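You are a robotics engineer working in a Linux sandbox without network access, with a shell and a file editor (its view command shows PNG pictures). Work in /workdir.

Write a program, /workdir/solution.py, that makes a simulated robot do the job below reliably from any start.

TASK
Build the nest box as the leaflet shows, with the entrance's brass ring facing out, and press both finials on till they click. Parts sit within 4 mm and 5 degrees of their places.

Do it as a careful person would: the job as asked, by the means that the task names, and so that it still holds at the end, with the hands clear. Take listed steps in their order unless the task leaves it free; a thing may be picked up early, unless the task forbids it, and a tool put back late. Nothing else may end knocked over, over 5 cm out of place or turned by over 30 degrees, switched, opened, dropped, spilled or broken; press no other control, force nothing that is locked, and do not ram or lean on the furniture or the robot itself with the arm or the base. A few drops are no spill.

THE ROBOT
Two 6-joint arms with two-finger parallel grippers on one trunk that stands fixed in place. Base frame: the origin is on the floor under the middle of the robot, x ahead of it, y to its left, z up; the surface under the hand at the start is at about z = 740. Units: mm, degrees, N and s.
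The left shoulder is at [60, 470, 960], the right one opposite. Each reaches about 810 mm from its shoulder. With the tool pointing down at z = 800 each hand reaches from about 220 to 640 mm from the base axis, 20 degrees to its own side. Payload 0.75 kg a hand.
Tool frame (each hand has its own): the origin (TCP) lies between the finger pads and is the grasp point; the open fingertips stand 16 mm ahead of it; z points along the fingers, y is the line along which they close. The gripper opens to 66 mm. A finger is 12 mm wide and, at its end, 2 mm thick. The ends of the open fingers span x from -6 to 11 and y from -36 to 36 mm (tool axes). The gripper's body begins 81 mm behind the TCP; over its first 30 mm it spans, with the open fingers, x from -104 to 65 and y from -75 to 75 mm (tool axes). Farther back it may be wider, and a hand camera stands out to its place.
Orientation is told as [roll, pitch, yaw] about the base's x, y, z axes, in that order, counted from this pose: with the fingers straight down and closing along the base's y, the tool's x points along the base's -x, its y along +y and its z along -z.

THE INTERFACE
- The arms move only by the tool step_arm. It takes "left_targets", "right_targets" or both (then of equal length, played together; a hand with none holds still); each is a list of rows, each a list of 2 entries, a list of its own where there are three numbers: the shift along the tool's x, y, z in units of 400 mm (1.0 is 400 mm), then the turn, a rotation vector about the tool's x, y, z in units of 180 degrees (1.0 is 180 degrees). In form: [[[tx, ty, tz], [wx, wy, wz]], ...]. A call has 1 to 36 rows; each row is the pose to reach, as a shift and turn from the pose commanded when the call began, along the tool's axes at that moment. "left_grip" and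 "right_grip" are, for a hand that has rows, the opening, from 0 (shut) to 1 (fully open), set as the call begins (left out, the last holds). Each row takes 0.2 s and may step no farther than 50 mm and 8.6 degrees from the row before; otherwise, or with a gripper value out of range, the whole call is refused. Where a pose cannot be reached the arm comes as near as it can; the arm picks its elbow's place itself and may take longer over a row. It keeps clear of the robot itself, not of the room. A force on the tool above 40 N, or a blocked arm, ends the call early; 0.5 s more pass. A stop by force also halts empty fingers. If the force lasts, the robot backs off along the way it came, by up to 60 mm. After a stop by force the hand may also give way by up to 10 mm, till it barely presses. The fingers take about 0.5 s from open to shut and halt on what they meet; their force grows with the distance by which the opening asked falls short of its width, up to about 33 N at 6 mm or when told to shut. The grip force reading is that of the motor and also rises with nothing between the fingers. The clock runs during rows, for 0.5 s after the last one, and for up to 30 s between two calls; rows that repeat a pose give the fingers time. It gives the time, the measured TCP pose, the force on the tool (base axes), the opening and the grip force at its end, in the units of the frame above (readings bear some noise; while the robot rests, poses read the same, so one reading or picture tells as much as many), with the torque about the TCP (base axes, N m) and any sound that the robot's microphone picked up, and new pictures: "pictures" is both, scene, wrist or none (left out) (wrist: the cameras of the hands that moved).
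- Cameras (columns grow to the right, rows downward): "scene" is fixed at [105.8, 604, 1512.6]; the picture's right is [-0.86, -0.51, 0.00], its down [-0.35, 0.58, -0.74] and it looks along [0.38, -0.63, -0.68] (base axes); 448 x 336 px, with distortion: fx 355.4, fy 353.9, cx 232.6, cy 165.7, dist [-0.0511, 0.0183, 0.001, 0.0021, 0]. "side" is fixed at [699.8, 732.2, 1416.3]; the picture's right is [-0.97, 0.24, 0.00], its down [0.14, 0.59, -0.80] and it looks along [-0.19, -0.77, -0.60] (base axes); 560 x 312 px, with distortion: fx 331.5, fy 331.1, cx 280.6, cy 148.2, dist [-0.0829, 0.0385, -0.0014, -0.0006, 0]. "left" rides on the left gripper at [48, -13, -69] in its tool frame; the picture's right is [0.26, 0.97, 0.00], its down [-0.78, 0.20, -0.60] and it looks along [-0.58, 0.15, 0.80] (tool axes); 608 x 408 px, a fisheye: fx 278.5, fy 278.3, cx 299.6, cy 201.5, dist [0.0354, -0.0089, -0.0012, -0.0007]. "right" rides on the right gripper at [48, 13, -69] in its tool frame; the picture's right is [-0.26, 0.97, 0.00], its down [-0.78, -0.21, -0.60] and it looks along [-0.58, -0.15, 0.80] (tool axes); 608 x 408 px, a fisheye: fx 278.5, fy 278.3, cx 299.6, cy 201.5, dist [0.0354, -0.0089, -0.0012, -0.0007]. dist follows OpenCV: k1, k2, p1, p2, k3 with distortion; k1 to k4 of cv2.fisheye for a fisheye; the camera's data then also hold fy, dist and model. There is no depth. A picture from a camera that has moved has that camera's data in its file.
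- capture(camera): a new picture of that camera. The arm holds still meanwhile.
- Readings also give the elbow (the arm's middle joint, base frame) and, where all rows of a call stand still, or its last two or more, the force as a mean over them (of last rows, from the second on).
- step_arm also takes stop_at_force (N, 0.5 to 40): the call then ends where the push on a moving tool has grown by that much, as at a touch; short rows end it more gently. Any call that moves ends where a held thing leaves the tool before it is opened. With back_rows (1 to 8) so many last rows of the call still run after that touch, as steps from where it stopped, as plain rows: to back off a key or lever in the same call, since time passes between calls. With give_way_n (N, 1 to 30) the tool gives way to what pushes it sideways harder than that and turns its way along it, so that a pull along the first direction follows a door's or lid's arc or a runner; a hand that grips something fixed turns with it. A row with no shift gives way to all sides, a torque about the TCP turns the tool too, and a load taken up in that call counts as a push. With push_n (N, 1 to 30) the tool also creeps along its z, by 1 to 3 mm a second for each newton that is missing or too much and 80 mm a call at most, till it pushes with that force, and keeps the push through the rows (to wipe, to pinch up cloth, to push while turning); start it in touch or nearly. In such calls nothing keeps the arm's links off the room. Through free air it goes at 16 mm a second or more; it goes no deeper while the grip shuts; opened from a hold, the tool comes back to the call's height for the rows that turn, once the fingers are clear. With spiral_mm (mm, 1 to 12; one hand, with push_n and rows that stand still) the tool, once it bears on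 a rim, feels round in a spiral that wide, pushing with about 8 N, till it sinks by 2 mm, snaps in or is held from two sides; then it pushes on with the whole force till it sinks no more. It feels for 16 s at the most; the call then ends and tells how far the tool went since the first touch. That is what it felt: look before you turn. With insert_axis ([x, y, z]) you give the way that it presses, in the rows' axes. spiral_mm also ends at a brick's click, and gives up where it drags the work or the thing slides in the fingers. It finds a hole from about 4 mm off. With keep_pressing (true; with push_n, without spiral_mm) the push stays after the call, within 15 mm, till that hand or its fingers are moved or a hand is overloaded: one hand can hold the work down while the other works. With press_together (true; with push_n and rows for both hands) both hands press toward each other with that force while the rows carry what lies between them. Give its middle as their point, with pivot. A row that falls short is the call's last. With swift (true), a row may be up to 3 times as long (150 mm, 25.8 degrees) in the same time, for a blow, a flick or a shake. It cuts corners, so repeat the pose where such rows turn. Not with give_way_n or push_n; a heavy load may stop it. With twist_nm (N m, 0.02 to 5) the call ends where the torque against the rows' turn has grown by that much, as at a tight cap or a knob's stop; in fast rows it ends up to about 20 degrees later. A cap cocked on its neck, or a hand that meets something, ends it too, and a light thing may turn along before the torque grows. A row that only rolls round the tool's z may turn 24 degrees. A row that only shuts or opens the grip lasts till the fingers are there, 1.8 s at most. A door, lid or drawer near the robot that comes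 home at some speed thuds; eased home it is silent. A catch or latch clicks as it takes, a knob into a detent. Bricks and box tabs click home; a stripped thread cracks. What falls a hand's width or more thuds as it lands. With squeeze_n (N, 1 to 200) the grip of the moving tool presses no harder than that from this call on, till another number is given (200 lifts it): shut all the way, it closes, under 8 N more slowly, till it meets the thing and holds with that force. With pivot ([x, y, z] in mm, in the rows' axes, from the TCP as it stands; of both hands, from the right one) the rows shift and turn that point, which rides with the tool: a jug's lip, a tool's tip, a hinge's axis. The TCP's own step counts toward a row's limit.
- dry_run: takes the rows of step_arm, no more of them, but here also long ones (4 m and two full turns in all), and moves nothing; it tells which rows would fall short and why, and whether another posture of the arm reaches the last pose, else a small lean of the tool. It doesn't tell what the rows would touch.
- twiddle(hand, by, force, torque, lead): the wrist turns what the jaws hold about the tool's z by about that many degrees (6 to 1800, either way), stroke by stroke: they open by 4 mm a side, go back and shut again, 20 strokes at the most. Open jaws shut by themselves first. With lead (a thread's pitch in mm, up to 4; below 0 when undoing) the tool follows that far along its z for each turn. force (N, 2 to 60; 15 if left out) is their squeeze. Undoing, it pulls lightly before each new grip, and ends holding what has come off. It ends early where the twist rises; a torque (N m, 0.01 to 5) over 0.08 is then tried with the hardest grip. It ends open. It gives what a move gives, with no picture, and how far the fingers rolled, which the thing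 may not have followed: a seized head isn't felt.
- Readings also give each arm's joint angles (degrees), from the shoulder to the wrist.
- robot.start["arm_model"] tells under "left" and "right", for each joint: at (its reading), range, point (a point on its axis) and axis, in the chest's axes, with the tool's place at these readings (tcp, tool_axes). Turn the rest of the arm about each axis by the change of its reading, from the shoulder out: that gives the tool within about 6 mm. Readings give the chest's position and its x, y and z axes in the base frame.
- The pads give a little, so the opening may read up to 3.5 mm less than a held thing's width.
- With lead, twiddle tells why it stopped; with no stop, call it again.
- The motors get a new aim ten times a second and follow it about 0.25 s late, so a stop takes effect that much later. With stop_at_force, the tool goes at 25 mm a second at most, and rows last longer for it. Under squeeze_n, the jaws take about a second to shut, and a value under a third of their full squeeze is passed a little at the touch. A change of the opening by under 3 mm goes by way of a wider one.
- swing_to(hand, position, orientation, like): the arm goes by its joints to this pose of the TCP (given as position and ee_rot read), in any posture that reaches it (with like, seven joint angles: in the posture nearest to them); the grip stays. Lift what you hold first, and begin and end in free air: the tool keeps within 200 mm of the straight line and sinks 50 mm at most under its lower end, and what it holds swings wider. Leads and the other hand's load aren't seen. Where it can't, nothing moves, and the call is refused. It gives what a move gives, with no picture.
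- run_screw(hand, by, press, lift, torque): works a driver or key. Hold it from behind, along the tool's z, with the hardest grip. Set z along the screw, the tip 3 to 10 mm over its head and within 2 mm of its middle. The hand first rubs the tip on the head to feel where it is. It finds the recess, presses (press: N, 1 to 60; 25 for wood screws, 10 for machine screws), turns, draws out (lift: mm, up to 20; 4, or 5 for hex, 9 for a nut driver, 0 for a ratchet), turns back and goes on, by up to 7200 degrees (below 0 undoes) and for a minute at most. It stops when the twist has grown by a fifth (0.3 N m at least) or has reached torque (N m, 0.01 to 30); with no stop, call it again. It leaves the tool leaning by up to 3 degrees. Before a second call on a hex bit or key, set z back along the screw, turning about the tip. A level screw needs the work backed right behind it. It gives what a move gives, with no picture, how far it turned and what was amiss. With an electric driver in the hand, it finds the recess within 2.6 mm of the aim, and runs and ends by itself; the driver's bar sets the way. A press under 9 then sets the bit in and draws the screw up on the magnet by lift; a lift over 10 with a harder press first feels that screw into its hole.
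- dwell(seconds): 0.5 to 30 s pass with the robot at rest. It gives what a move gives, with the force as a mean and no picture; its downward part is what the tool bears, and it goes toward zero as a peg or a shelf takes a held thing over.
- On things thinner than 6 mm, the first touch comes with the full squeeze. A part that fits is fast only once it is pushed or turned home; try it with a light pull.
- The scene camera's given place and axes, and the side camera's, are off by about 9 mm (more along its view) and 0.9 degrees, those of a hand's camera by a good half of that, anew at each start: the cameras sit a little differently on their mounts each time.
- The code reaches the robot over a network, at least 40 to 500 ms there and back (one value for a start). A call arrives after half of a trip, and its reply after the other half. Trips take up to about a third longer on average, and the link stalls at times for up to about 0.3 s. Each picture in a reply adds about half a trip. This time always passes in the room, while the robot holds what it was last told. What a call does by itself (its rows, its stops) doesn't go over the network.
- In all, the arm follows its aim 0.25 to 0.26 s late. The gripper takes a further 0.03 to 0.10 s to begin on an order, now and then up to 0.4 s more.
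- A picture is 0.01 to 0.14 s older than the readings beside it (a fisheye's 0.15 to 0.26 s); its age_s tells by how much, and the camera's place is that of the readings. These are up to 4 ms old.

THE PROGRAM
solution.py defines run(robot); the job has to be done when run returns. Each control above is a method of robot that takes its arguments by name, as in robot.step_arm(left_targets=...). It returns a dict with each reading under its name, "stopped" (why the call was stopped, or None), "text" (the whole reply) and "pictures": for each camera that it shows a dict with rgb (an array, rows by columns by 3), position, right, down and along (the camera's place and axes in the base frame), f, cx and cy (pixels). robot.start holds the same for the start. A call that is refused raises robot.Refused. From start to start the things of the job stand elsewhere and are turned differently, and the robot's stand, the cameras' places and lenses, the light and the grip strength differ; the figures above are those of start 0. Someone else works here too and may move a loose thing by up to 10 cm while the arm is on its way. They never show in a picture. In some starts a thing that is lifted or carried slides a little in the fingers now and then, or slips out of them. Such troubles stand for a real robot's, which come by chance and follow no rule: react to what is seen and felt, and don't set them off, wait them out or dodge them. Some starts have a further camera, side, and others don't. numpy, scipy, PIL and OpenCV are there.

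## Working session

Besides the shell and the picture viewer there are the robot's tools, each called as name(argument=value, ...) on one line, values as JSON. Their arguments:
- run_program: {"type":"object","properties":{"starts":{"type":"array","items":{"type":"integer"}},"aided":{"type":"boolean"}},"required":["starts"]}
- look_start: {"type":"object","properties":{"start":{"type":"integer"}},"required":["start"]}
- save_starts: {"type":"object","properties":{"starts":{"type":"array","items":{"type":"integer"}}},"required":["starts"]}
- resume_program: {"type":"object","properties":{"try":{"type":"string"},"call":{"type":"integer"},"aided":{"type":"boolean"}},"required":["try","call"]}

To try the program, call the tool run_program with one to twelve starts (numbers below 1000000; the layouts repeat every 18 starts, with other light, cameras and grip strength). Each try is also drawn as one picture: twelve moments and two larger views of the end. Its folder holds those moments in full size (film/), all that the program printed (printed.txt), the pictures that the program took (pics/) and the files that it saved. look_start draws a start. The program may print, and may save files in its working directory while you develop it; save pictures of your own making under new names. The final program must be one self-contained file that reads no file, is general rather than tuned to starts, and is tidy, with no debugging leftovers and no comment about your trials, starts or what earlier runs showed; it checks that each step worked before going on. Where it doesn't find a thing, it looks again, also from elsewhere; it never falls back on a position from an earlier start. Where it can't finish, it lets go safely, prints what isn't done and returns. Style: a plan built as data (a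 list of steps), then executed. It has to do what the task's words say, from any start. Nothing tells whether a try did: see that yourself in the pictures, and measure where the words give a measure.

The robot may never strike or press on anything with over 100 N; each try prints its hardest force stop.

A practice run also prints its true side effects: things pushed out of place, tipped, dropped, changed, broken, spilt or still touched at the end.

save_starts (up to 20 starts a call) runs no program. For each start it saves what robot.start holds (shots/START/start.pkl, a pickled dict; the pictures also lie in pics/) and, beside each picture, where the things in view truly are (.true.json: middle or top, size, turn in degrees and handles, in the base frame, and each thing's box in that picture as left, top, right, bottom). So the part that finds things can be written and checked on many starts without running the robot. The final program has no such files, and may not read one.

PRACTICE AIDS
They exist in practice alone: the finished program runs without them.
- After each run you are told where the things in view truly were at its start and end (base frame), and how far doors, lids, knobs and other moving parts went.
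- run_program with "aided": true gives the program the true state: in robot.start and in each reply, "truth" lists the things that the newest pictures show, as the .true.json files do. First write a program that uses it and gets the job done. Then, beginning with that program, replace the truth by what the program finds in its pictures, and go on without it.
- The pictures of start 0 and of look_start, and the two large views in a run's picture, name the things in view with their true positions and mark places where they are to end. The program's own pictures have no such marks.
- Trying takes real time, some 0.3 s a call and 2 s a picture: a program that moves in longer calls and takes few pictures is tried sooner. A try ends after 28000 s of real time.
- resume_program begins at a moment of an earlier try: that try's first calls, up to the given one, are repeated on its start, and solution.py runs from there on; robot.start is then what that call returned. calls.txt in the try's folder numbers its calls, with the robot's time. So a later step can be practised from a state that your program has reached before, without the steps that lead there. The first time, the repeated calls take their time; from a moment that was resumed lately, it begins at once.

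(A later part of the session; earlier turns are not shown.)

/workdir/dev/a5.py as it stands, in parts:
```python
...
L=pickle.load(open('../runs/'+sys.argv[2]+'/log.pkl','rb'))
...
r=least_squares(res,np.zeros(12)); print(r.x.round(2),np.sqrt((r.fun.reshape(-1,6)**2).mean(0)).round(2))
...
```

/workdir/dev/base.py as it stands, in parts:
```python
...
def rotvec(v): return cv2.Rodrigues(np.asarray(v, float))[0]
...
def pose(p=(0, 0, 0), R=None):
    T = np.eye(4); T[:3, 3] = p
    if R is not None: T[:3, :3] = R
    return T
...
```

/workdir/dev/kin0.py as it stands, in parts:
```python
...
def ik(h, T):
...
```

```bash
cd /workdir/dev; cat >> a5.py <<'EOF'
print()
E=pose(r.x[:3],rotvec(np.radians(r.x[3:6])))
for k,d in enumerate(D[:33]):
    C=E@d[1]; R=L[d[0]][2]; print(d[0],R['time'],(ik(h,C)-ik(h,E@D[0][1])).round(2),(ik(h,d[4])-ik(h,E@D[0][1])).round(2),(d[4][:3,3]-C[:3,3]).round(1),R[h+'_force'],R[h+'_wrist_torque'])
EOF
python3 a5.py right 004_start3 88 | tail -33
```

```text
88 128.0 [0. 0. 0. 0. 0. 0.] [-0.33 -0.87  0.33  0.04  0.38 -0.06] [ 0.2 -4.2  5.5] [-10.5, -12.6, -2.7] [-0.29, 0.29, -0.08]
89 128.8 [-0.  0.  0. -0. -0.  0.] [-0.32 -0.83  0.25  0.04  0.42 -0.06] [ 0.3 -4.   5.6] [-10.6, -12.3, -2.3] [-0.29, 0.3, -0.07]
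90 129.6 [0.09 0.28 0.24 0.17 0.14 0.15] [-0.21 -0.78  0.3   0.12 -0.12  0.02] [ 2.2 -1.8  9.4] [-0.1, -1.8, 4.8] [-0.23, 0.09, 0.02]
91 130.4 [0.18 0.55 0.49 0.33 0.27 0.3 ] [ 0.05 -0.53  0.55  0.15 -0.21  0.19] [ 1.9 -0.4  9.9] [0.4, -0.4, 4.9] [0.03, 0.04, 0.01]
92 131.2 [0.28 0.83 0.73 0.5  0.41 0.45] [ 0.15 -0.11  0.63  0.23  0.09  0.19] [ 2.3 -0.4  9.4] [-3.1, -6.6, 0.6] [0.34, -0.31, 0.06]
93 131.9 [0.37 1.1  0.97 0.67 0.55 0.6 ] [0.16 0.18 0.63 0.53 0.35 0.58] [ 2.9 -0.  10.6] [-1.0, -1.4, 4.0] [0.24, -0.34, 0.07]
94 132.7 [0.46 1.38 1.21 0.84 0.68 0.75] [0.35 0.45 0.94 0.59 0.37 0.87] [ 2.6  0.4 10.3] [1.8, 0.2, 4.1] [0.19, -0.19, 0.07]
95 133.5 [0.55 1.66 1.45 1.   0.82 0.89] [0.48 0.68 1.25 0.61 0.42 0.92] [ 2.7  0.4 10.3] [1.2, 0.2, 4.8] [0.15, -0.17, 0.04]
96 134.3 [0.64 1.93 1.7  1.17 0.96 1.04] [0.58 0.91 1.63 1.04 0.55 1.08] [1.7 0.7 9.9] [1.2, 0.8, 6.0] [-0.15, 0.06, 0.0]
97 135.1 [0.74 2.21 1.94 1.34 1.1  1.19] [0.59 1.22 1.56 1.06 0.82 1.1 ] [ 3.3  0.6 11.3] [0.4, -0.5, 4.1] [0.26, -0.32, 0.04]
98 135.9 [0.83 2.49 2.18 1.5  1.23 1.34] [0.77 1.42 2.07 1.12 0.91 1.19] [ 2.4  0.2 10.3] [-1.2, -2.8, 3.4] [0.23, -0.31, 0.08]
99 136.7 [0.92 2.76 2.42 1.67 1.37 1.49] [0.79 1.47 2.49 1.64 0.93 1.22] [ 1.8  0.2 11.3] [1.1, 0.7, 4.8] [-0.07, -0.04, 0.02]
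100 137.4 [0.92 2.76 2.42 1.67 1.37 1.49] [0.92 1.62 2.55 1.56 0.96 1.39] [0.9 0.5 9.7] [-2.3, -5.7, 3.2] [0.25, -0.17, 0.02]
101 138.2 [0.85 2.53 2.22 1.53 1.26 1.36] [0.89 1.68 2.42 1.64 1.31 1.34] [-1.2 -0.3  6.3] [-12.1, -14.2, -4.3] [0.37, -0.16, 0.01]
102 139.0 [0.77 2.3  2.02 1.39 1.14 1.24] [0.87 1.69 2.36 1.43 1.3  1.3 ] [-2.1 -1.   3.3] [-4.9, -6.4, 0.5] [-0.25, 0.31, -0.05]
103 139.8 [0.69 2.07 1.82 1.25 1.03 1.12] [0.89 1.7  2.32 1.06 1.11 1.35] [-2.4 -1.3  0.3] [-6.4, -7.3, -2.3] [-0.25, 0.3, -0.02]
104 140.6 [0.61 1.84 1.62 1.11 0.91 0.99] [0.82 1.77 1.65 1.06 1.2  1.26] [-2.   0.1  0.3] [-9.0, -10.3, -5.2] [0.11, -0.18, -0.01]
105 141.4 [0.54 1.61 1.41 0.97 0.8  0.87] [0.59 1.69 1.51 0.99 1.03 1.14] [-1.1 -0.6 -1.4] [-7.6, -8.7, -5.0] [0.21, -0.23, 0.0]
106 142.3 [0.46 1.38 1.21 0.84 0.68 0.75] [0.58 1.71 1.4  0.54 0.91 1.12] [-1.1 -1.1 -4.2] [1.3, 3.1, -0.3] [-0.29, 0.36, -0.02]
107 143.1 [0.38 1.15 1.01 0.7  0.57 0.62] [0.57 1.74 1.06 0.58 0.9  1.08] [-1.8 -0.1 -5.9] [-6.1, -5.3, -5.7] [0.08, -0.06, -0.01]
108 144.0 [0.31 0.92 0.81 0.56 0.46 0.5 ] [0.46 1.7  1.05 0.61 0.44 0.46] [-1.7  0.4 -8.5] [6.5, 9.0, 0.8] [-0.37, 0.25, -0.04]
109 144.8 [0.23 0.69 0.61 0.42 0.34 0.37] [0.33 1.63 1.13 0.52 0.35 0.37] [ -2.2  -0.8 -11.6] [1.1, 2.3, -3.9] [-0.22, 0.3, -0.05]
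110 145.6 [0.15 0.46 0.4  0.28 0.23 0.25] [0.28 1.66 0.75 0.36 0.42 0.37] [ -2.2  -0.5 -13.1] [0.8, 2.3, -4.5] [-0.24, 0.3, -0.06]
111 146.4 [0.08 0.23 0.2  0.14 0.11 0.12] [0.22 1.59 0.38 0.18 0.38 0.26] [ -1.8  -0.  -13.7] [3.3, 4.6, -4.5] [-0.19, 0.26, -0.02]
112 147.3 [-0. -0.  0.  0.  0. -0.] [ 0.07  1.61 -0.    0.05  0.47  0.15] [ -1.2  -0.2 -15. ] [2.0, 2.5, -6.5] [0.16, 0.0, -0.05]
113 148.1 [-0.08 -0.23 -0.2  -0.14 -0.11 -0.12] [ 0.06  1.1   0.04 -0.3   0.09  0.07] [ -1.2  -0.3 -13.7] [8.1, 9.9, -1.9] [-0.27, 0.34, -0.03]
114 148.9 [-0.15 -0.46 -0.4  -0.28 -0.23 -0.25] [-0.21  0.99 -0.05 -0.05  0.14 -0.21] [ -1.3  -1.4 -15.7] [1.4, 2.3, -7.8] [-0.02, 0.0, -0.02]
115 149.7 [-0.23 -0.69 -0.61 -0.42 -0.34 -0.37] [-0.2   0.74 -0.24 -0.57 -0.03 -0.2 ] [ -0.8  -1.5 -15.6] [6.0, 7.6, -3.0] [-0.28, 0.32, -0.01]
116 150.5 [-0.3  -0.92 -0.81 -0.56 -0.46 -0.5 ] [-0.33  0.28 -0.44 -0.43 -0.31 -0.33] [ -0.8  -0.8 -13.4] [8.1, 12.5, -1.4] [-0.38, 0.22, -0.06]
117 154.0 [-0.3  -0.92 -0.81 -0.56 -0.46 -0.5 ] [-0.34  0.1  -0.34 -0.47 -0.44 -0.33] [ -0.7  -1.  -12.3] [8.5, 11.6, -1.3] [-0.33, 0.16, -0.03]
118 164.6 [-0.3  -0.92 -0.81 -0.56 -0.46 -0.5 ] [-0.35 -0.16 -0.37 -0.48 -0.55 -0.26] [-0.4 -0.8 -9.6] [5.6, 6.9, -0.7] [-0.15, 0.04, -0.04]
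119 165.7 [-4.76  0.76  5.87 -2.14 -2.7   1.23] [-4.63 -0.16  6.15 -1.97 -2.9   1.2 ] [-1.6  0.8  6.5] [2.5, 3.7, 5.4] [-0.19, 0.19, 0.01]
120 166.9 [-4.76  0.76  5.87 -2.14 -2.7   1.23] [-4.64 -0.16  6.2  -1.97 -2.94  1.19] [-1.6  0.7  6.3] [-2.3, -2.1, 1.2] [0.11, -0.13, 0.06]
```

```bash
cd /workdir; ls; ls dev; wc -l dev/*.py; cat dev/base.py dev/kin0.py dev/expl.py
```

```text
dev
layouts.txt
pics
runs
shots
solution.py
start0
v
a1.py
a2.py
a3.py
a4.py
a5.py
b3.pkl
b3b.pkl
base.py
bundle.py
cams3.pkl
e1.py
e2.py
expl.py
fit0.py
kin0.py
mont.py
off.py
pshapes.py
shape.py
tri.py
   16 dev/a1.py
    4 dev/a2.py
   18 dev/a3.py
   24 dev/a4.py
   35 dev/a5.py
   55 dev/base.py
   53 dev/bundle.py
   45 dev/e1.py
   32 dev/e2.py
   40 dev/expl.py
   82 dev/fit0.py
   25 dev/kin0.py
   14 dev/mont.py
   53 dev/off.py
   45 dev/pshapes.py
  116 dev/shape.py
   21 dev/tri.py
  678 total
import math, time
import numpy as np
import cv2
from scipy.spatial import ConvexHull, cKDTree
from scipy import ndimage
from scipy.spatial.transform import Rotation as Rot

R0 = np.diag([-1.0, 1.0, -1.0])
def unit(v):
    v = np.asarray(v, float); return v / np.linalg.norm(v)
def rotvec(v): return cv2.Rodrigues(np.asarray(v, float))[0]
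def logrot(R): return Rot.from_matrix(R).as_rotvec()
def rx(d): return rotvec([math.radians(d), 0, 0])
def ry(d): return rotvec([0, math.radians(d), 0])
def rz(d): return rotvec([0, 0, math.radians(d)])
def pose(p=(0, 0, 0), R=None):
    T = np.eye(4); T[:3, 3] = p
    if R is not None: T[:3, :3] = R
    return T
def inv(T): return pose(-T[:3, :3].T @ T[:3, 3], T[:3, :3].T)
def apply(T, P): return np.asarray(P, float) @ T[:3, :3].T + T[:3, 3]
def ortho(R):
    u, _, vt = np.linalg.svd(R); return u @ vt
def tool_pose(r, h):
    return pose(r[h + '_position'], Rot.from_euler('xyz', r[h + '_ee_rot'], degrees=True).as_matrix() @ R0)
def cam_pose(p):
    return pose(p['position'], ortho(np.array([p['right'], p['down'], p['along']], float).T))
def project(p, P):
    P = np.asarray(P, float); k = p['dist']
    if p['model'] == 'fisheye':
        r = np.hypot(P[..., 0], P[..., 1]) + 1e-9
        t = np.arctan2(r, P[..., 2]); t2 = t * t
        s = t * (1 + t2 * (k[0] + t2 * (k[1] + t2 * (k[2] + t2 * k[3])))) / r
        x, y = P[..., 0] * s, P[..., 1] * s
    else:
        a, b = P[..., 0] / P[..., 2], P[..., 1] / P[..., 2]; r2 = a * a + b * b
        s = 1 + r2 * (k[0] + r2 * (k[1] + r2 * k[4]))
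        x = a * s + 2 * k[2] * a * b + k[3] * (r2 + 2 * a * a)
        y = b * s + k[2] * (r2 + 2 * b * b) + 2 * k[3] * a * b
    return np.stack([x * p['f'] + p['cx'], y * p['fy'] + p['cy']], -1)
def rays(p, uv):
    uv = np.asarray(uv, float); k = p['dist']
    x, y = (uv[..., 0] - p['cx']) / p['f'], (uv[..., 1] - p['cy']) / p['fy']
    if p['model'] == 'fisheye':
        d = np.hypot(x, y) + 1e-9; t = d.copy()
        for _ in range(8):
            t2 = t * t
            t = d / (1 + t2 * (k[0] + t2 * (k[1] + t2 * (k[2] + t2 * k[3]))))
        return np.stack([x / d * np.sin(t), y / d * np.sin(t), np.cos(t)], -1)
    a, b = x.copy(), y.copy()
    for _ in range(8):
        r2 = a * a + b * b; s = 1 + r2 * (k[0] + r2 * (k[1] + r2 * k[4]))
        a, b = (x - 2 * k[2] * a * b - k[3] * (r2 + 2 * a * a)) / s, (y - k[2] * (r2 + 2 * b * b) - 2 * k[3] * a * b) / s
    v = np.stack([a, b, np.ones_like(a)], -1)
    return v / np.linalg.norm(v, axis=-1, keepdims=True)
SIDE = {'left': -1.0, 'right': 1.0}
SHOULDER = {'left': np.array([60.0, 470.0, 960.0]), 'right': np.array([60.0, -470.0, 960.0])}
UPPER, BEND, FORE, HAND = math.hypot(300, 60), math.degrees(math.atan2(60, 300)), 300.0, 200.0
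def fk(h, q):
    s = SIDE[h]
    A = rz(s * q[0]); p = SHOULDER[h] + A @ ry(q[1] + BEND) @ [0, 0, UPPER]
    B = A @ ry(q[1] + q[2]); p = p + B @ [0, 0, FORE]
    C = B @ rz(s * q[3]) @ ry(q[4]) @ rz(s * q[5])
    return pose(p + C[:, 2] * HAND, C)
def ik(h, T):
    s = SIDE[h]; w = T[:3, 3] - HAND * T[:3, 2] - SHOULDER[h]
    d = np.linalg.norm(w)
    if d > UPPER + FORE - 0.5: return None
    head = math.degrees(math.atan2(w[1], w[0]))
    lean = math.degrees(math.atan2(math.hypot(w[0], w[1]), w[2]))
    a = math.degrees(math.acos((UPPER ** 2 + d * d - FORE ** 2) / (2 * UPPER * d)))
    b = math.degrees(math.acos((FORE ** 2 + d * d - UPPER ** 2) / (2 * FORE * d)))
    q2 = lean - a - BEND; q4 = lean + b - q2
    M = (rz(head) @ ry(q2 + q4)).T @ T[:3, :3]
    q5 = math.degrees(math.atan2(M[1, 2], M[0, 2])); q6 = math.degrees(math.acos(np.clip(M[2, 2], -1, 1)))
    q7 = math.degrees(math.atan2(M[2, 1], -M[2, 0]))
    return np.array([s * head, q2, q4, s * q5, q6, s * q7])
def aim(p, heading, tilt=0.0, roll=0.0):
    """Tool pose: fingers tilted from straight down toward heading; roll 180 puts the camera on top."""
    return pose(p, rz(heading) @ ry(-tilt) @ R0 @ rz(roll))
import pickle
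class Ex:
    def __init__(s, robot):
        s.r = robot; s.last = robot.start; s.log = [('start', {}, robot.start)]
        s.cmd = {h: tool_pose(robot.start, h) for h in SIDE}
    def call(s, name, **kw):
        r = getattr(s.r, name)(**kw); s.log.append((name, kw, r))
        if 'left_position' in r: s.last = r
        if r.get('stopped'): print('STOP', r['stopped'])
        return r
    def rows(s, h, Ts, step=45., ang=8.):
        out = []; A = s.cmd[h]
        for B in Ts:
            w = logrot(A[:3, :3].T @ B[:3, :3]); d = B[:3, 3] - A[:3, 3]
            n = max(1, int(math.ceil(max(np.linalg.norm(d) / step, np.degrees(np.linalg.norm(w)) / ang))))
            out += [pose(A[:3, 3] + d * i / n, A[:3, :3] @ rotvec(w * i / n)) for i in range(1, n + 1)]
            A = B
        return out
    def go(s, h, Ts, grip=None, hold=1, step=45., ang=8., **kw):
        if not isinstance(Ts, list): Ts = [Ts]
        P = s.rows(h, Ts, step, ang); P += [P[-1]] * hold
        while P:
            part, P = P[:20], P[20:]
            rel = [inv(s.cmd[h]) @ T for T in part]
            a = {h + '_targets': [[(T[:3, 3] / 400).tolist(), (logrot(T[:3, :3]) / math.pi).tolist()] for T in rel]}
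            if grip is not None: a[h + '_grip'] = grip
            if not P: a.update(kw)
            r = s.call('step_arm', **a); s.cmd[h] = part[-1]
        T = tool_pose(r, h)
        print(len(s.log) - 1, h, 't', r['time'], 'cmd', s.cmd[h][:3, 3].round(1), 'err', (T[:3, 3] - s.cmd[h][:3, 3]).round(1), np.degrees(logrot(T[:3, :3] @ s.cmd[h][:3, :3].T)).round(1), 'F', r[h + '_force'], 'q', r[h + '_joint angles'], 'w', r[h+'_gripper_width'])
        return r
    def viaq(s, h, T, **kw):
        q0, q1 = ik(h, s.cmd[h]), ik(h, T)
        n = int(np.abs(q1 - q0).max() / 15) + 1
        A = s.cmd[h]
        return s.go(h, [pose(A[:3, 3] + (T[:3, 3] - A[:3, 3]) * i / n, fk(h, q0 + (q1 - q0) * i / n)[:3, :3]) for i in range(1, n + 1)], **kw)
    def shot(s, c):
        return s.call('capture', camera=c)
    def save(s):
        pickle.dump(s.log, open('log.pkl', 'wb'))
```

```bash
cd /workdir; cat dev/shape.py dev/pshapes.py dev/off.py
```

```text
class Shape:
    """A part: convex solids (they hide and collide), sharp edges, and turned profiles."""

    def __init__(self):
        self.hulls, self.lines, self.turned, self.cache = [], [], [], {}

    def solid(self, corners):
        corners = np.asarray(corners, float)
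        planes = ConvexHull(corners).equations
        planes = planes[np.unique(planes.round(4), axis=0, return_index=True)[1]]
        self.hulls.append((corners, planes))
        return self

    def path(self, points, closed=True):
        points = np.asarray(points, float)
        ends = zip(points, np.roll(points, -1, 0)) if closed else zip(points[:-1], points[1:])
        self.lines += list(ends)
        return self

    def prism(self, outline, low, high, axes=(0, 1, 2), solid=True, edges=True, upright=None):
        outline = np.asarray(outline, float)
        ends = []
        for level in (low, high):
            ring = np.zeros((len(outline), 3))
            ring[:, axes[0]], ring[:, axes[1]], ring[:, axes[2]] = outline[:, 0], outline[:, 1], level
            ends.append(ring)
        if solid:
            self.solid(np.vstack(ends))
        if edges:
            self.path(ends[0]).path(ends[1])
            self.lines += [(ends[0][i], ends[1][i]) for i in (upright or range(len(outline)))]
        return self

    def box(self, low, high, **how):
        outline = [(low[0], low[1]), (high[0], low[1]), (high[0], high[1]), (low[0], high[1])]
        return self.prism(outline, low[2], high[2], **how)

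    def ring(self, centre, axis, radius, count=12):
        return self.path(circle(centre, axis, radius / math.cos(math.pi / count / 1.2), count))

    def lathe(self, origin, axis, profile, rims=()):
        origin, axis = np.asarray(origin, float), unit(axis)
        for (r0, h0), (r1, h1) in zip(profile[:-1], profile[1:]):
            if abs(h1 - h0) > 0.2:
                self.turned.append((origin + axis * h0, origin + axis * h1, r0, r1))
                self.solid(np.vstack([circle(origin + axis * h, axis, max(r, 0.2), 8) for r, h in ((r0, h0), (r1, h1))]))
        for i in rims:
            self.ring(origin + axis * profile[i][1], axis, profile[i][0])
        return self

    def edges(self, eye):
        """The sharp edges, and the rims of the turned pieces as seen from eye."""
        if 'lines' not in self.cache:
            self.cache['lines'] = np.array(self.lines).reshape(-1, 2, 3)
        lines = [self.cache['lines']]
        for a, b, r0, r1 in self.turned:
            axis = unit(b - a)
            slope = (r1 - r0) / np.linalg.norm(b - a)
            up = (eye - a) @ axis
            out = eye - a - up * axis
            cos = (r0 + slope * up) / (np.linalg.norm(out) + 1e-9)
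            u = out / (np.linalg.norm(out) + 1e-9)
            for sign in (-1, 1):
                if abs(cos) < 0.98:
                    n = u * cos + sign * np.cross(axis, u) * math.sqrt(1 - cos * cos)
                    lines.append(np.array([[a + r0 * n, b + r1 * n]]))
                else:
                    lines.append(np.array([[a, a]]))
        return np.vstack(lines)

    def outline(self, eye, step):
        """Points on the edges as seen from eye, their tangents and the number of each one's edge."""
        lines = self.edges(eye)
        span = lines[:, 1] - lines[:, 0]
        length = np.linalg.norm(span, axis=1)
        near = np.linalg.norm(lines.mean(1) - eye, axis=1)
        count = np.where(length > 0.1, np.maximum(1, np.round(length / (step * near))), 0).astype(int)
        edge = np.repeat(np.arange(len(lines)), count)
        part = (np.arange(len(edge)) - (np.cumsum(count) - count)[edge] + 0.5) / count[edge]
        return lines[edge, 0] + span[edge] * part[:, None], span[edge] / length[edge, None], edge

    def planes(self):
        if 'planes' not in self.cache:
            corners = np.vstack([c for c, _ in self.hulls])
            first = np.cumsum([0] + [len(p) for _, p in self.hulls])[:-1]
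            self.cache['planes'] = np.vstack([p for _, p in self.hulls]), first, corners.min(0), corners.max(0)
        return self.cache['planes']

    def hides(self, eye, points, margin=-0.25):
        """Which of the points lie behind this shape (all in the shape's frame)."""
        planes, first, low, high = self.planes()
        ray = points - eye
        safe = np.where(np.abs(ray) < 1e-9, 1e-9, ray)
        a, b = (low - 1 - max(margin, 0) - eye) / safe, (high + 1 + max(margin, 0) - eye) / safe
        near = np.minimum(a, b).max(1).clip(0) < np.maximum(a, b).min(1).clip(None, 1)
        hidden = np.zeros(len(points), bool)
        if near.any():
            rate = ray[near] @ planes[:, :3].T
            rate[np.abs(rate) < 1e-9] = 1e-9
            t = (margin - planes[:, :3] @ eye - planes[:, 3]) / rate
            enter = np.maximum.reduceat(np.where(rate < 0, t, 0.0), first, axis=1)
            leave = np.minimum.reduceat(np.where(rate > 0, t, 1.0), first, axis=1)
            hidden[near] = (enter.clip(0) < leave.clip(None, 1)).any(1)
        return hidden

    def gap(self, points):
        """About how far the points are outside this shape (below zero: inside)."""
        planes, first, _, _ = self.planes()
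        return np.maximum.reduceat(points @ planes[:, :3].T + planes[:, 3], first, axis=1).min(1)


def circle(centre, axis, radius, count):
    axis = unit(axis)
    u = unit(np.cross(axis, [1, 0, 0] if abs(axis[0]) < 0.9 else [0, 1, 0]))
    turn = np.arange(count)[:, None] * 2 * math.pi / count
    return np.asarray(centre, float) + radius * (np.cos(turn) * u + np.sin(turn) * np.cross(axis, u))
P = dict(pitch=55., mort=8., fch=5., ptop=140., gw=4.7, gd=6.5, dr=4., dh=9., dtip=2., ww=47.5, wh=139., wt=4., wch=2.,
  ringz=92., ringr=27., holer=15., perchz=48., perchr=4.5, gh0=12., gh1=58., gtw=12., gdr=4., gdh=98., gdt=2., pegs=20., pegh=14., pegr=4., pegt=2.,
  rhy=56., rhz=40., rhr=4.5, rtw=12., rsh=14., rbot=0.1, rbw=22.,rhole=4.5, rhx=56.,
  f0=10., f1=11., f2=6., f3=14., f4=12., f5=21., f6=9., f7=28., f8=33., pc1=7., pc2=14., pc3=47., pc4=4., pc5=5.,
  prx=130., pry=24., prz=18., wrx=47., wry=97., wrz=22., rrx=50., rry=47., rrz=22.)
def shapes(P):
    g = type('o', (), P); S = {}
    c = g.fch; s = Shape().prism([(80-c,80),(80,80-c),(80,c-80),(80-c,-80),(c-80,-80),(-80,c-80),(-80,80-c),(c-80,80)], 0, 18)
    for a in (-1, 1):
        for b in (-1, 1):
            s.path([(a*g.pitch+u*g.mort, b*g.pitch+v*g.mort, 18) for u, v in ((1,1),(1,-1),(-1,-1),(-1,1))])
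    S['floor'] = s
    w, d = g.gw, 14-g.gd
    # grooves face +x and +y; origin at the shoulder
    s = Shape().prism([(-14,-14),(14,-14),(14,-w),(d,-w),(d,w),(14,w),(14,14),(w,14),(w,d),(-w,d),(-w,14),(-14,14)], 0, g.ptop, solid=False, upright=[0,1,2,5,6,7,10,11])
    for lo, hi in (((-14,-14),(d,d)), ((-14,-14),(14,-w)), ((-14,-14),(-w,14)), ((w,w),(14,14))):
        s.box((*lo, 0), (*hi, g.ptop), edges=False)
    s.lathe((0,0,g.ptop), (0,0,1), [(g.dr,0),(g.dr,g.dh),(g.dtip,154-g.ptop)], rims=[0])
    S['post'] = s
    for name in ('wall', 'front'):
        c = g.wch
        s = Shape().prism([(c-g.ww,0),(g.ww-c,0),(g.ww,c),(g.ww,g.wh-c),(g.ww-c,g.wh),(c-g.ww,g.wh),(-g.ww,g.wh-c),(-g.ww,c)], -g.wt, g.wt, axes=(0,2,1))
        if name == 'front':
            s.ring((0,-g.wt-.3,g.ringz),(0,1,0),g.ringr,24)
            for y in (-g.wt, g.wt): s.ring((0,y,g.ringz),(0,1,0),g.holer,16).ring((0,y,g.perchz),(0,1,0),g.perchr)
        S[name] = s
    s = Shape().prism([(-70,0),(70,0),(70,g.gh0),(g.gtw,g.gh1),(-g.gtw,g.gh1),(-70,g.gh0)], -12, 12, axes=(0,2,1))
    s.lathe((0,0,g.gh1),(0,0,1),[(g.gdr,0),(g.gdr,g.gdh-g.gh1),(g.gdt,103-g.gh1)], rims=[0])
    u = unit([g.gtw-70, 0, g.gh1-g.gh0])
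    for m in (1, -1):
        s.lathe((np.array([70,0,g.gh0])+u*g.pegs)*[m,1,1], (m*u[2],0,-u[0]), [(g.pegr,0),(g.pegr,g.pegh-4),(g.pegt,g.pegh)], rims=[0])
    S['gable'] = s
    s = Shape().box((-88,-5,0),(88,5,110))
    for x in (-g.rhy, g.rhy):
        for y in (-5, 5): s.ring((x,y,g.rhz),(0,1,0),g.rhr)
    S['roof'] = s
    s = Shape().prism([(-g.rbw,0),(g.rbw,0),(23,g.rbot),(23,g.rsh),(g.rtw,22),(-g.rtw,22),(-23,g.rsh),(-23,g.rbot)], -88, 88, axes=(1,2,0), upright=[2,3,4,5,6,7])
    for x in (-g.rhx, g.rhx): s.ring((x,0,22),(0,0,1),g.rhole)
    S['ridge'] = s
    S['finial'] = Shape().lathe((0,0,0),(0,0,1),[(g.f0,0),(g.f0,g.f1),(g.f2,g.f3),(g.f4,g.f5),(g.f6,g.f7),(0.5,g.f8)], rims=[0,1,3,4])
    S['perch'] = Shape().lathe((0,0,0),(-1,0,0),[(g.pc4-1.2,-g.pc2),(g.pc4,2-g.pc2),(g.pc4,0),(g.pc1,0),(g.pc1,g.pc3-g.pc2),(g.pc5,50-g.pc2)], rims=[0,3,5])
    S['post rack'] = Shape().box((-g.prx,-g.pry,0),(g.prx,g.pry,g.prz))
    S['wall rack'] = Shape().box((-g.wrx,-g.wry,0),(g.wrx,g.wry,g.wrz))
    S['roof rack'] = Shape().box((-g.rrx,-g.rry,0),(g.rrx,g.rry,g.rrz))
    return S
exec(open('/workdir/dev/base.py').read()+open('/workdir/dev/kin0.py').read()+open('/workdir/dev/shape.py').read()+open('/workdir/dev/pshapes.py').read())
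import pickle, json
np.set_printoptions(suppress=True,linewidth=200)
def truth_scene(things):
    out=[]
    posts=[];walls=[];roofs=[]
    for t in things:
        n=t['name'];c=np.array(t['centre'],float);y=t['yaw']
        if 'floor' in n: out.append(['floor',pose(c-[0,0,9],rz(y))])
        elif 'post' in n: out.append(['post',pose(c-[0,0,70],rz(y))]);posts.append(c)
        elif 'wall' in n: out.append(['front' if 'entr' in n else 'wall',pose(c-[0,0,69.5],rz(y))]);walls.append(c)
        elif 'gable' in n: out.append(['gable',pose([c[0],c[1],740],rz(y))])
        elif 'roof' in n: out.append(['roof',pose(c-[0,0,55],rz(y))]);roofs.append(c)
        elif 'ridge' in n: out.append(['ridge',pose([c[0],c[1],740],rz(y))])
        elif 'finial' in n: out.append(['finial',pose([c[0],c[1],740])])
        elif 'perch' in n: out.append(['perch',pose([c[0],c[1],747],rz(y+90))@pose([11,0,0])])
    if len(posts)==4: out.append(['post rack',pose([*np.mean(posts,0)[:2],740])])
    if len(walls)==4: out.append(['wall rack',pose([*np.mean(walls,0)[:2],740])])
    if len(roofs)==2: out.append(['roof rack',pose([*np.mean(roofs,0)[:2],740],rz(-3))])
    return out
def start_truth(s):
    import glob
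    seen={}
    for f in glob.glob(f'/workdir/shots/{s}/pics/*.true.json'):
        for t in json.load(open(f))['things']: seen[(t['name'],tuple(t['centre']))]=t
    return [seen[k] for k in sorted(seen)]
def visible(S,scene,k,C,step=0.012):
    n,T=scene[k]; eye=apply(inv(T),C[:3,3])
    X,t,e=S[n].outline(eye,step); W=apply(T,X); ok=np.ones(len(X),bool)
    for m,U in scene:
        I=inv(U); ok&=~S[m].hides(apply(I,C[:3,3]),apply(I,W))
    return X[ok],t[ok],e[ok],ok
def overlay(pic,C,S,scene,z=3,col=(0,255,0)):
    im=cv2.resize(pic['rgb'],None,fx=z,fy=z,interpolation=cv2.INTER_CUBIC)
    for k,(n,T) in enumerate(scene):
        X,t,e,_=visible(S,scene,k,C,0.008)
        if not len(X): continue
        uv=project(pic,apply(inv(C)@T,X))
        for u,v in uv: cv2.circle(im,(int((u+.5)*z*4-2),int((v+.5)*z*4-2)),3,col,-1,cv2.LINE_AA,2)
    return im
def save(im,f='/workdir/v/m.png'): cv2.imwrite(f,im[...,::-1])
def grid(ims,cols):
    h=max(i.shape[0] for i in ims);w=max(i.shape[1] for i in ims)
    W=np.zeros((h*((len(ims)+cols-1)//cols),w*cols,3),np.uint8)
    for k,i in enumerate(ims): W[(k//cols)*h:(k//cols)*h+i.shape[0],(k%cols)*w:(k%cols)*w+i.shape[1]]=i
    return W
def shots(run):
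    L=pickle.load(open(f'/workdir/runs/{run}/log.pkl','rb')); out=[]
    for n,kw,r in L:
        if 'left_position' in r: last=r
        for c,p in (r.get('pictures') or {}).items():
            if c in SIDE: out.append(dict(h=c,pic=p,r=last,truth=r.get('truth')))
    return out
```

```bash
cd /workdir; cat dev/fit0.py; cat dev/e2.py; cat layouts.txt 2>/dev/null | head -50; ls shots; ls runs
```

```text
from off import *
def prep(s):
    img=s['pic']['rgb'].astype(np.float32)
    s['img']=cv2.GaussianBlur(img,(0,0),0.6)
    gx=cv2.Sobel(s['img'],-1,1,0)/8; gy=cv2.Sobel(s['img'],-1,0,1)/8
    a=(gx*gx-gy*gy).sum(2); b=2*(gx*gy).sum(2); m=(gx*gx+gy*gy).sum(2)
    ok=(~s['mask']).astype(np.float32)
    s['ori']=np.dstack([a/(m+100)*ok,b/(m+100)*ok])
def darkmask(sh):
    for h in SIDE:
        g=np.percentile([s['pic']['rgb'].max(2) for s in sh if s['h']==h],70,axis=0)
        m=cv2.dilate(cv2.morphologyEx((g<85).astype(np.uint8),cv2.MORPH_CLOSE,np.ones((9,9))),np.ones((9,9)))>0
        for s in sh:
            if s['h']==h: s['mask']=m; prep(s)
def samples(s,C,S,scene,k,step=0.012):
    X,t,e,ok=visible(S,scene,k,C,step); idx=np.nonzero(ok)[0]
    M=inv(C)@scene[k][1]; Pc=apply(M,X); uv=project(s['pic'],Pc); d=project(s['pic'],Pc+t@M[:3,:3].T*0.5)-uv
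    L=np.linalg.norm(d,axis=1); n=np.stack([-d[:,1],d[:,0]],1)/(L[:,None]+1e-9)
    ok=(uv[:,0]>3)&(uv[:,0]<604)&(uv[:,1]>3)&(uv[:,1]<404)&(Pc[:,2]>0)&(L*np.linalg.norm(Pc,axis=1)/278/0.5>0.2)
    ok[ok]=~s['mask'][uv[ok,1].round().astype(int),uv[ok,0].round().astype(int)]
    return dict(X=X[ok],t=t[ok],e=e[ok],uv=uv[ok],n=n[ok],Pc=Pc[ok],idx=idx[ok])
def coarse(s,C,S,scene,rng=np.random.default_rng(0),sr=3.,sp=6.):
    sm=[samples(s,C,S,scene,k,0.025) for k in range(len(scene))]
    Pc=np.vstack([m['Pc'] for m in sm]); n=np.vstack([m['n'] for m in sm])
    c2=n[:,0]**2-n[:,1]**2; s2=2*n[:,0]*n[:,1]
    best=np.zeros((1,6))
    for blur,sc,N in ((4,1,3000),(3,.4,2000),(2,.2,1500),(1.3,.1,1000),(1,.05,1000)):
        O=cv2.GaussianBlur(s['ori'],(0,0),blur)
        D=best[rng.integers(len(best),size=N)]+rng.normal(size=(N,6))*sc*np.array([sp]*3+[math.radians(sr)]*3); D[:len(best)]=best
        R=Rot.from_rotvec(D[:,3:]).as_matrix(); c=np.array([0,0,85.])
        Q=np.einsum('hij,nj->hni',R,Pc-c)+c+D[:,None,:3]
        uv=project(s['pic'],Q).astype(np.float32)
        v=cv2.remap(O,uv[...,0],uv[...,1],cv2.INTER_LINEAR)
        score=(v[...,0]*c2+v[...,1]*s2).mean(1)
        o=np.argsort(-score); best=D[o[:15]]
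    d=best[0]; R=rotvec(d[3:])
    return C@inv(pose(c+d[:3]-R@c,R)),score[o[0]]
def profile(s,m,R):
    r=np.arange(-R-1,R+1.01,0.5); t=np.stack([m['n'][:,1],-m['n'][:,0]],1); acc=0
    for a in (-1.3,0,1.3):
        q=(m['uv'][:,None]+t[:,None]*a+m['n'][:,None]*r[None,:,None]).astype(np.float32)
        acc=acc+cv2.remap(s['img'],q[...,0],q[...,1],cv2.INTER_LINEAR,borderMode=cv2.BORDER_REPLICATE)/3
    g=np.linalg.norm(acc[:,2:]-acc[:,:-2],axis=2); r=r[1:-1]
    a,b,c=g[:,:-2],g[:,1:-1],g[:,2:]
    pk=(b>a)&(b>=c)&(b>4); off=r[1:-1]+0.25*(a-c)/np.minimum(a-2*b+c,-1e-6)
    st=np.where(pk,b,0); o=np.argsort(-st,1)[:,:3]
    return np.take_along_axis(off,o,1),np.take_along_axis(st,o,1)
def measure(s,C,S,scene,R):
    sm=[samples(s,C,S,scene,k) for k in range(len(scene))]
    uv=np.vstack([m['uv'] for m in sm]); n=np.vstack([m['n'] for m in sm]); e=np.concatenate([m['e']+1000*k for k,m in enumerate(sm)])
    pr=cKDTree(uv).query_pairs(4.0,output_type='ndarray'); i,j=pr.T
    d=uv[j]-uv[i]; dn=np.abs((d*n[i]).sum(1))
    bad=(e[i]!=e[j])&(np.abs((n[i]*n[j]).sum(1))>0.85)&(dn<3.0)&(np.sqrt(np.maximum((d*d).sum(1)-dn*dn,0))<2.0)&(dn>0.7)
    w=np.ones(len(uv)); w[i[bad]]=0.05; w[j[bad]]=0.05; o=0
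    for m in sm:
        N=len(m['uv']); m['w']=w[o:o+N]; o+=N
        if N: m['off'],m['st']=profile(s,m,R)
    return sm
def grad(s,m):
    g=np.stack([((project(s['pic'],m['Pc']+d)-project(s['pic'],m['Pc']-d))*m['n']).sum(1)/0.2 for d in np.eye(3)*0.1],1)
    return g
def assign(m,pred,sig):
    r=m['off']-pred[:,None]; w=m['st']**2/(m['st']**2+100)/(1+(r/sig)**2)**2
    k=w.argmax(1); a=np.arange(len(k))
    return m['off'][a,k],w[a,k]*m['w']
def camfit(s,C,S,scene,sched=((8,3),(5,2),(3,1),(3,.7))):
    for R,sig in sched:
        sm=[m for m in measure(s,C,S,scene,R) if len(m['uv'])]
        m={k:np.concatenate([x[k] for x in sm]) for k in sm[0]}
        g=grad(s,m); J=np.hstack([g,np.cross(m['Pc'],g)]); d=np.zeros(6)
        for it in range(6):
            y,w=assign(m,J@d,sig); H=(J*w[:,None]).T@J; d=np.linalg.solve(H+np.diag([.01]*3+[100]*3),(J*w[:,None]).T@y)
        C=C@inv(pose(d[:3],rotvec(d[3:])))
    r=y-J@d
    return C,(np.abs(r)<1).mean(),len(r),H
if __name__=='__main__':
    sh=shots('003_start1'); S=shapes(P); sc=truth_scene(start_truth(1)); darkmask(sh)
    for i,s in enumerate(sh):
        C0=cam_pose(s['pic']); t0=time.time(); C,score=coarse(s,C0,S,sc); t1=time.time(); C,q,n,H=camfit(s,C,S,sc); s['C']=C
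        T0=tool_pose(s['r'],s['h']); T=C@inv(C0)@T0
        print(i,s['h'],round(score,2),round(q,2),n,(T[:3,3]-T0[:3,3]).round(1),np.degrees(logrot(C[:3,:3]@C0[:3,:3].T)).round(2),round(t1-t0,2),round(time.time()-t1,2))
    pickle.dump([s['C'] for s in sh],open('cams3.pkl','wb'))
def run(robot):
    e = Ex(robot); t0 = time.time()
    def rpy(T): return Rot.from_matrix(T[:3,:3] @ R0).as_euler('xyz', degrees=True).tolist()
    try:
        for h in SIDE:
            print(e.call('dry_run', **{h + '_targets': [[[0, 0, 0], [0, 0, 0]], [[0, 0, 2.0], [0, 0, 0]]]})['text'])
            T = e.cmd[h]; T = pose(T[:3, 3], R0)
            r = e.call('swing_to', hand=h, position=T[:3, 3].tolist(), orientation=rpy(T)); e.cmd[h] = T
            print(r['text'])
        for h in SIDE:
            T = aim((560, 20 * -SIDE[h] + 60, 1000), 30 * SIDE[h], 50)
            T = aim((520, -SIDE[h] * 250, 1020), 30 * SIDE[h], 60)
            e.go(h, T)
            for g in (1, .75, .5, .3, .12, 0):
                e.go(h, T, grip=g, hold=4, pictures='wrist')
            e.go(h, aim((330, -SIDE[h] * 300, 1050), 0, 0), grip=1)
        rng = np.random.default_rng(1)
        for h in SIDE:
            T = aim((400, -SIDE[h] * 80, 1000), 40 * SIDE[h], 20)
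            e.go(h, T); q0 = ik(h, T)
            for a in list(np.arange(0, 3.1, .3)) + list(np.arange(3, -1.1, -.25)):
                e.go(h, fk(h, q0 + a * np.array([.3, 1, .7, .5, .5, .5])), hold=0)
            e.call('dwell', seconds=3); e.call('dwell', seconds=10)
            for i in range(12):
                e.go(h, fk(h, q0 + rng.normal(size=6) * 2), hold=0, step=[45, 4][i % 2], ang=[8, 1][i % 2])
                e.go(h, e.cmd[h], hold=2)
            for i in range(10):
                e.go(h, aim((rng.uniform(300, 420), -SIDE[h] * rng.uniform(50, 350), rng.uniform(960, 1020)), rng.uniform(-10, 70) * SIDE[h], rng.uniform(0, 40)), hold=2)
            e.go(h, aim((330, -SIDE[h] * 300, 1050), 0, 0), grip=1)
        print('real', time.time() - t0, time.strftime('%X'))
    finally:
        e.save()
== 0 ['side', 'scene', 'right', 'left']
   entrance wall  [510, 255, 817] 0 0 [95.0, 8.0, 139.0] 
   grooved post   [427, 165, 828] -90 0 [28.0, 28.0, 168.0] 
   grooved post   [493, 165, 828] 90 0 [28.0, 28.0, 168.0] 
   grooved post   [558, 165, 828] 0 0 [28.0, 28.0, 168.0] 
   grooved post   [622, 165, 828] -90 0 [28.0, 28.0, 168.0] 
   mortised floor [560, 15, 749] -86 0 [160.0, 160.0, 18.0] 
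   pine gable     [545, -169, 791] -86 0 [140.0, 24.0, 103.0] 
   pine gable     [624, -224, 791] -83 0 [140.0, 24.0, 103.0] 
   plain wall     [510, 305, 817] 0 0 [95.0, 8.0, 139.0] 
   plain wall     [510, 355, 817] 0 0 [95.0, 8.0, 139.0] 
   plain wall     [510, 405, 817] 0 0 [95.0, 8.0, 139.0] 
   red finial     [677, -300, 756] -51 0 [24.0, 23.0, 33.0] 
   teal roof boar [540, -385, 803] -3 90 [110.0, 176.0, 10.0] 
   teal roof boar [540, -335, 803] -3 90 [110.0, 176.0, 10.0] 
   walnut perch   [410, -64, 746] -82 90 [14.0, 14.0, 50.0] 
   white ridge ba [405, -160, 751] -171 0 [176.0, 46.0, 22.0] 
== 1 ['side', 'scene', 'right', 'left']
   entrance wall  [410, 355, 817] 0 0 [95.0, 8.0, 139.0] 
   grooved post   [327, 265, 828] -90 0 [28.0, 28.0, 168.0] 
   grooved post   [393, 265, 828] 90 0 [28.0, 28.0, 168.0] 
   grooved post   [458, 265, 828] 0 0 [28.0, 28.0, 168.0] 
   grooved post   [522, 265, 828] -90 0 [28.0, 28.0, 168.0] 
   mortised floor [530, 131, 749] -89 0 [160.0, 160.0, 18.0] 
   pine gable     [471, -113, 791] -89 0 [140.0, 24.0, 103.0] 
   pine gable     [564, -104, 791] -66 0 [140.0, 24.0, 103.0] 
   plain wall     [410, 405, 817] 0 0 [95.0, 8.0, 139.0] 
   plain wall     [410, 455, 817] 0 0 [95.0, 8.0, 139.0] 
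   plain wall     [410, 505, 817] 0 0 [95.0, 8.0, 139.0] 
   red finial     [290, 27, 756] 86 0 [24.0, 23.0, 33.0] 
   teal roof boar [440, -285, 803] -3 90 [110.0, 176.0, 10.0] 
   teal roof boar [440, -235, 803] -3 90 [110.0, 176.0, 10.0] 
   walnut perch   [296, -31, 746] -122 90 [14.0, 14.0, 50.0] 
   white ridge ba [361, 106, 751] 98 0 [176.0, 46.0, 22.0] 
== 2 ['side', 'scene', 'right', 'left']
   entrance wall  [460, 305, 817] 0 0 [95.0, 8.0, 139.0] 
   grooved post   [377, 215, 828] -90 0 [28.0, 28.0, 168.0] 
   grooved post   [443, 215, 828] 90 0 [28.0, 28.0, 168.0] 
   grooved post   [508, 215, 828] 0 0 [28.0, 28.0, 168.0] 
   grooved post   [572, 215, 828] -90 0 [28.0, 28.0, 168.0] 
   mortised floor [558, 54, 749] -104 0 [160.0, 160.0, 18.0] 
   pine gable     [486, -157, 791] -83 0 [140.0, 24.0, 103.0] 
   pine gable     [541, -165, 791] -91 0 [140.0, 24.0, 103.0] 
   plain wall     [460, 355, 817] 0 0 [95.0, 8.0, 139.0] 
   plain wall     [460, 405, 817] 0 0 [95.0, 8.0, 139.0] 
   plain wall     [460, 455, 817] 0 0 [95.0, 8.0, 139.0] 
   red finial     [642, -120, 756] 50 0 [24.0, 23.0, 33.0] 
   teal roof boar [490, -335, 803] -3 90 [110.0, 176.0, 10.0] 
   teal roof boar [490, -285, 803] -3 90 [110.0, 176.0, 10.0] 
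   walnut perch   [407, -40, 746] -83 90 [14.0, 14.0, 50.0] 
0
1
10
11
12
13
14
15
16
17
2
3
4
5
6
7
8
9
002_start2
003_start1
004_start1
004_start3
```

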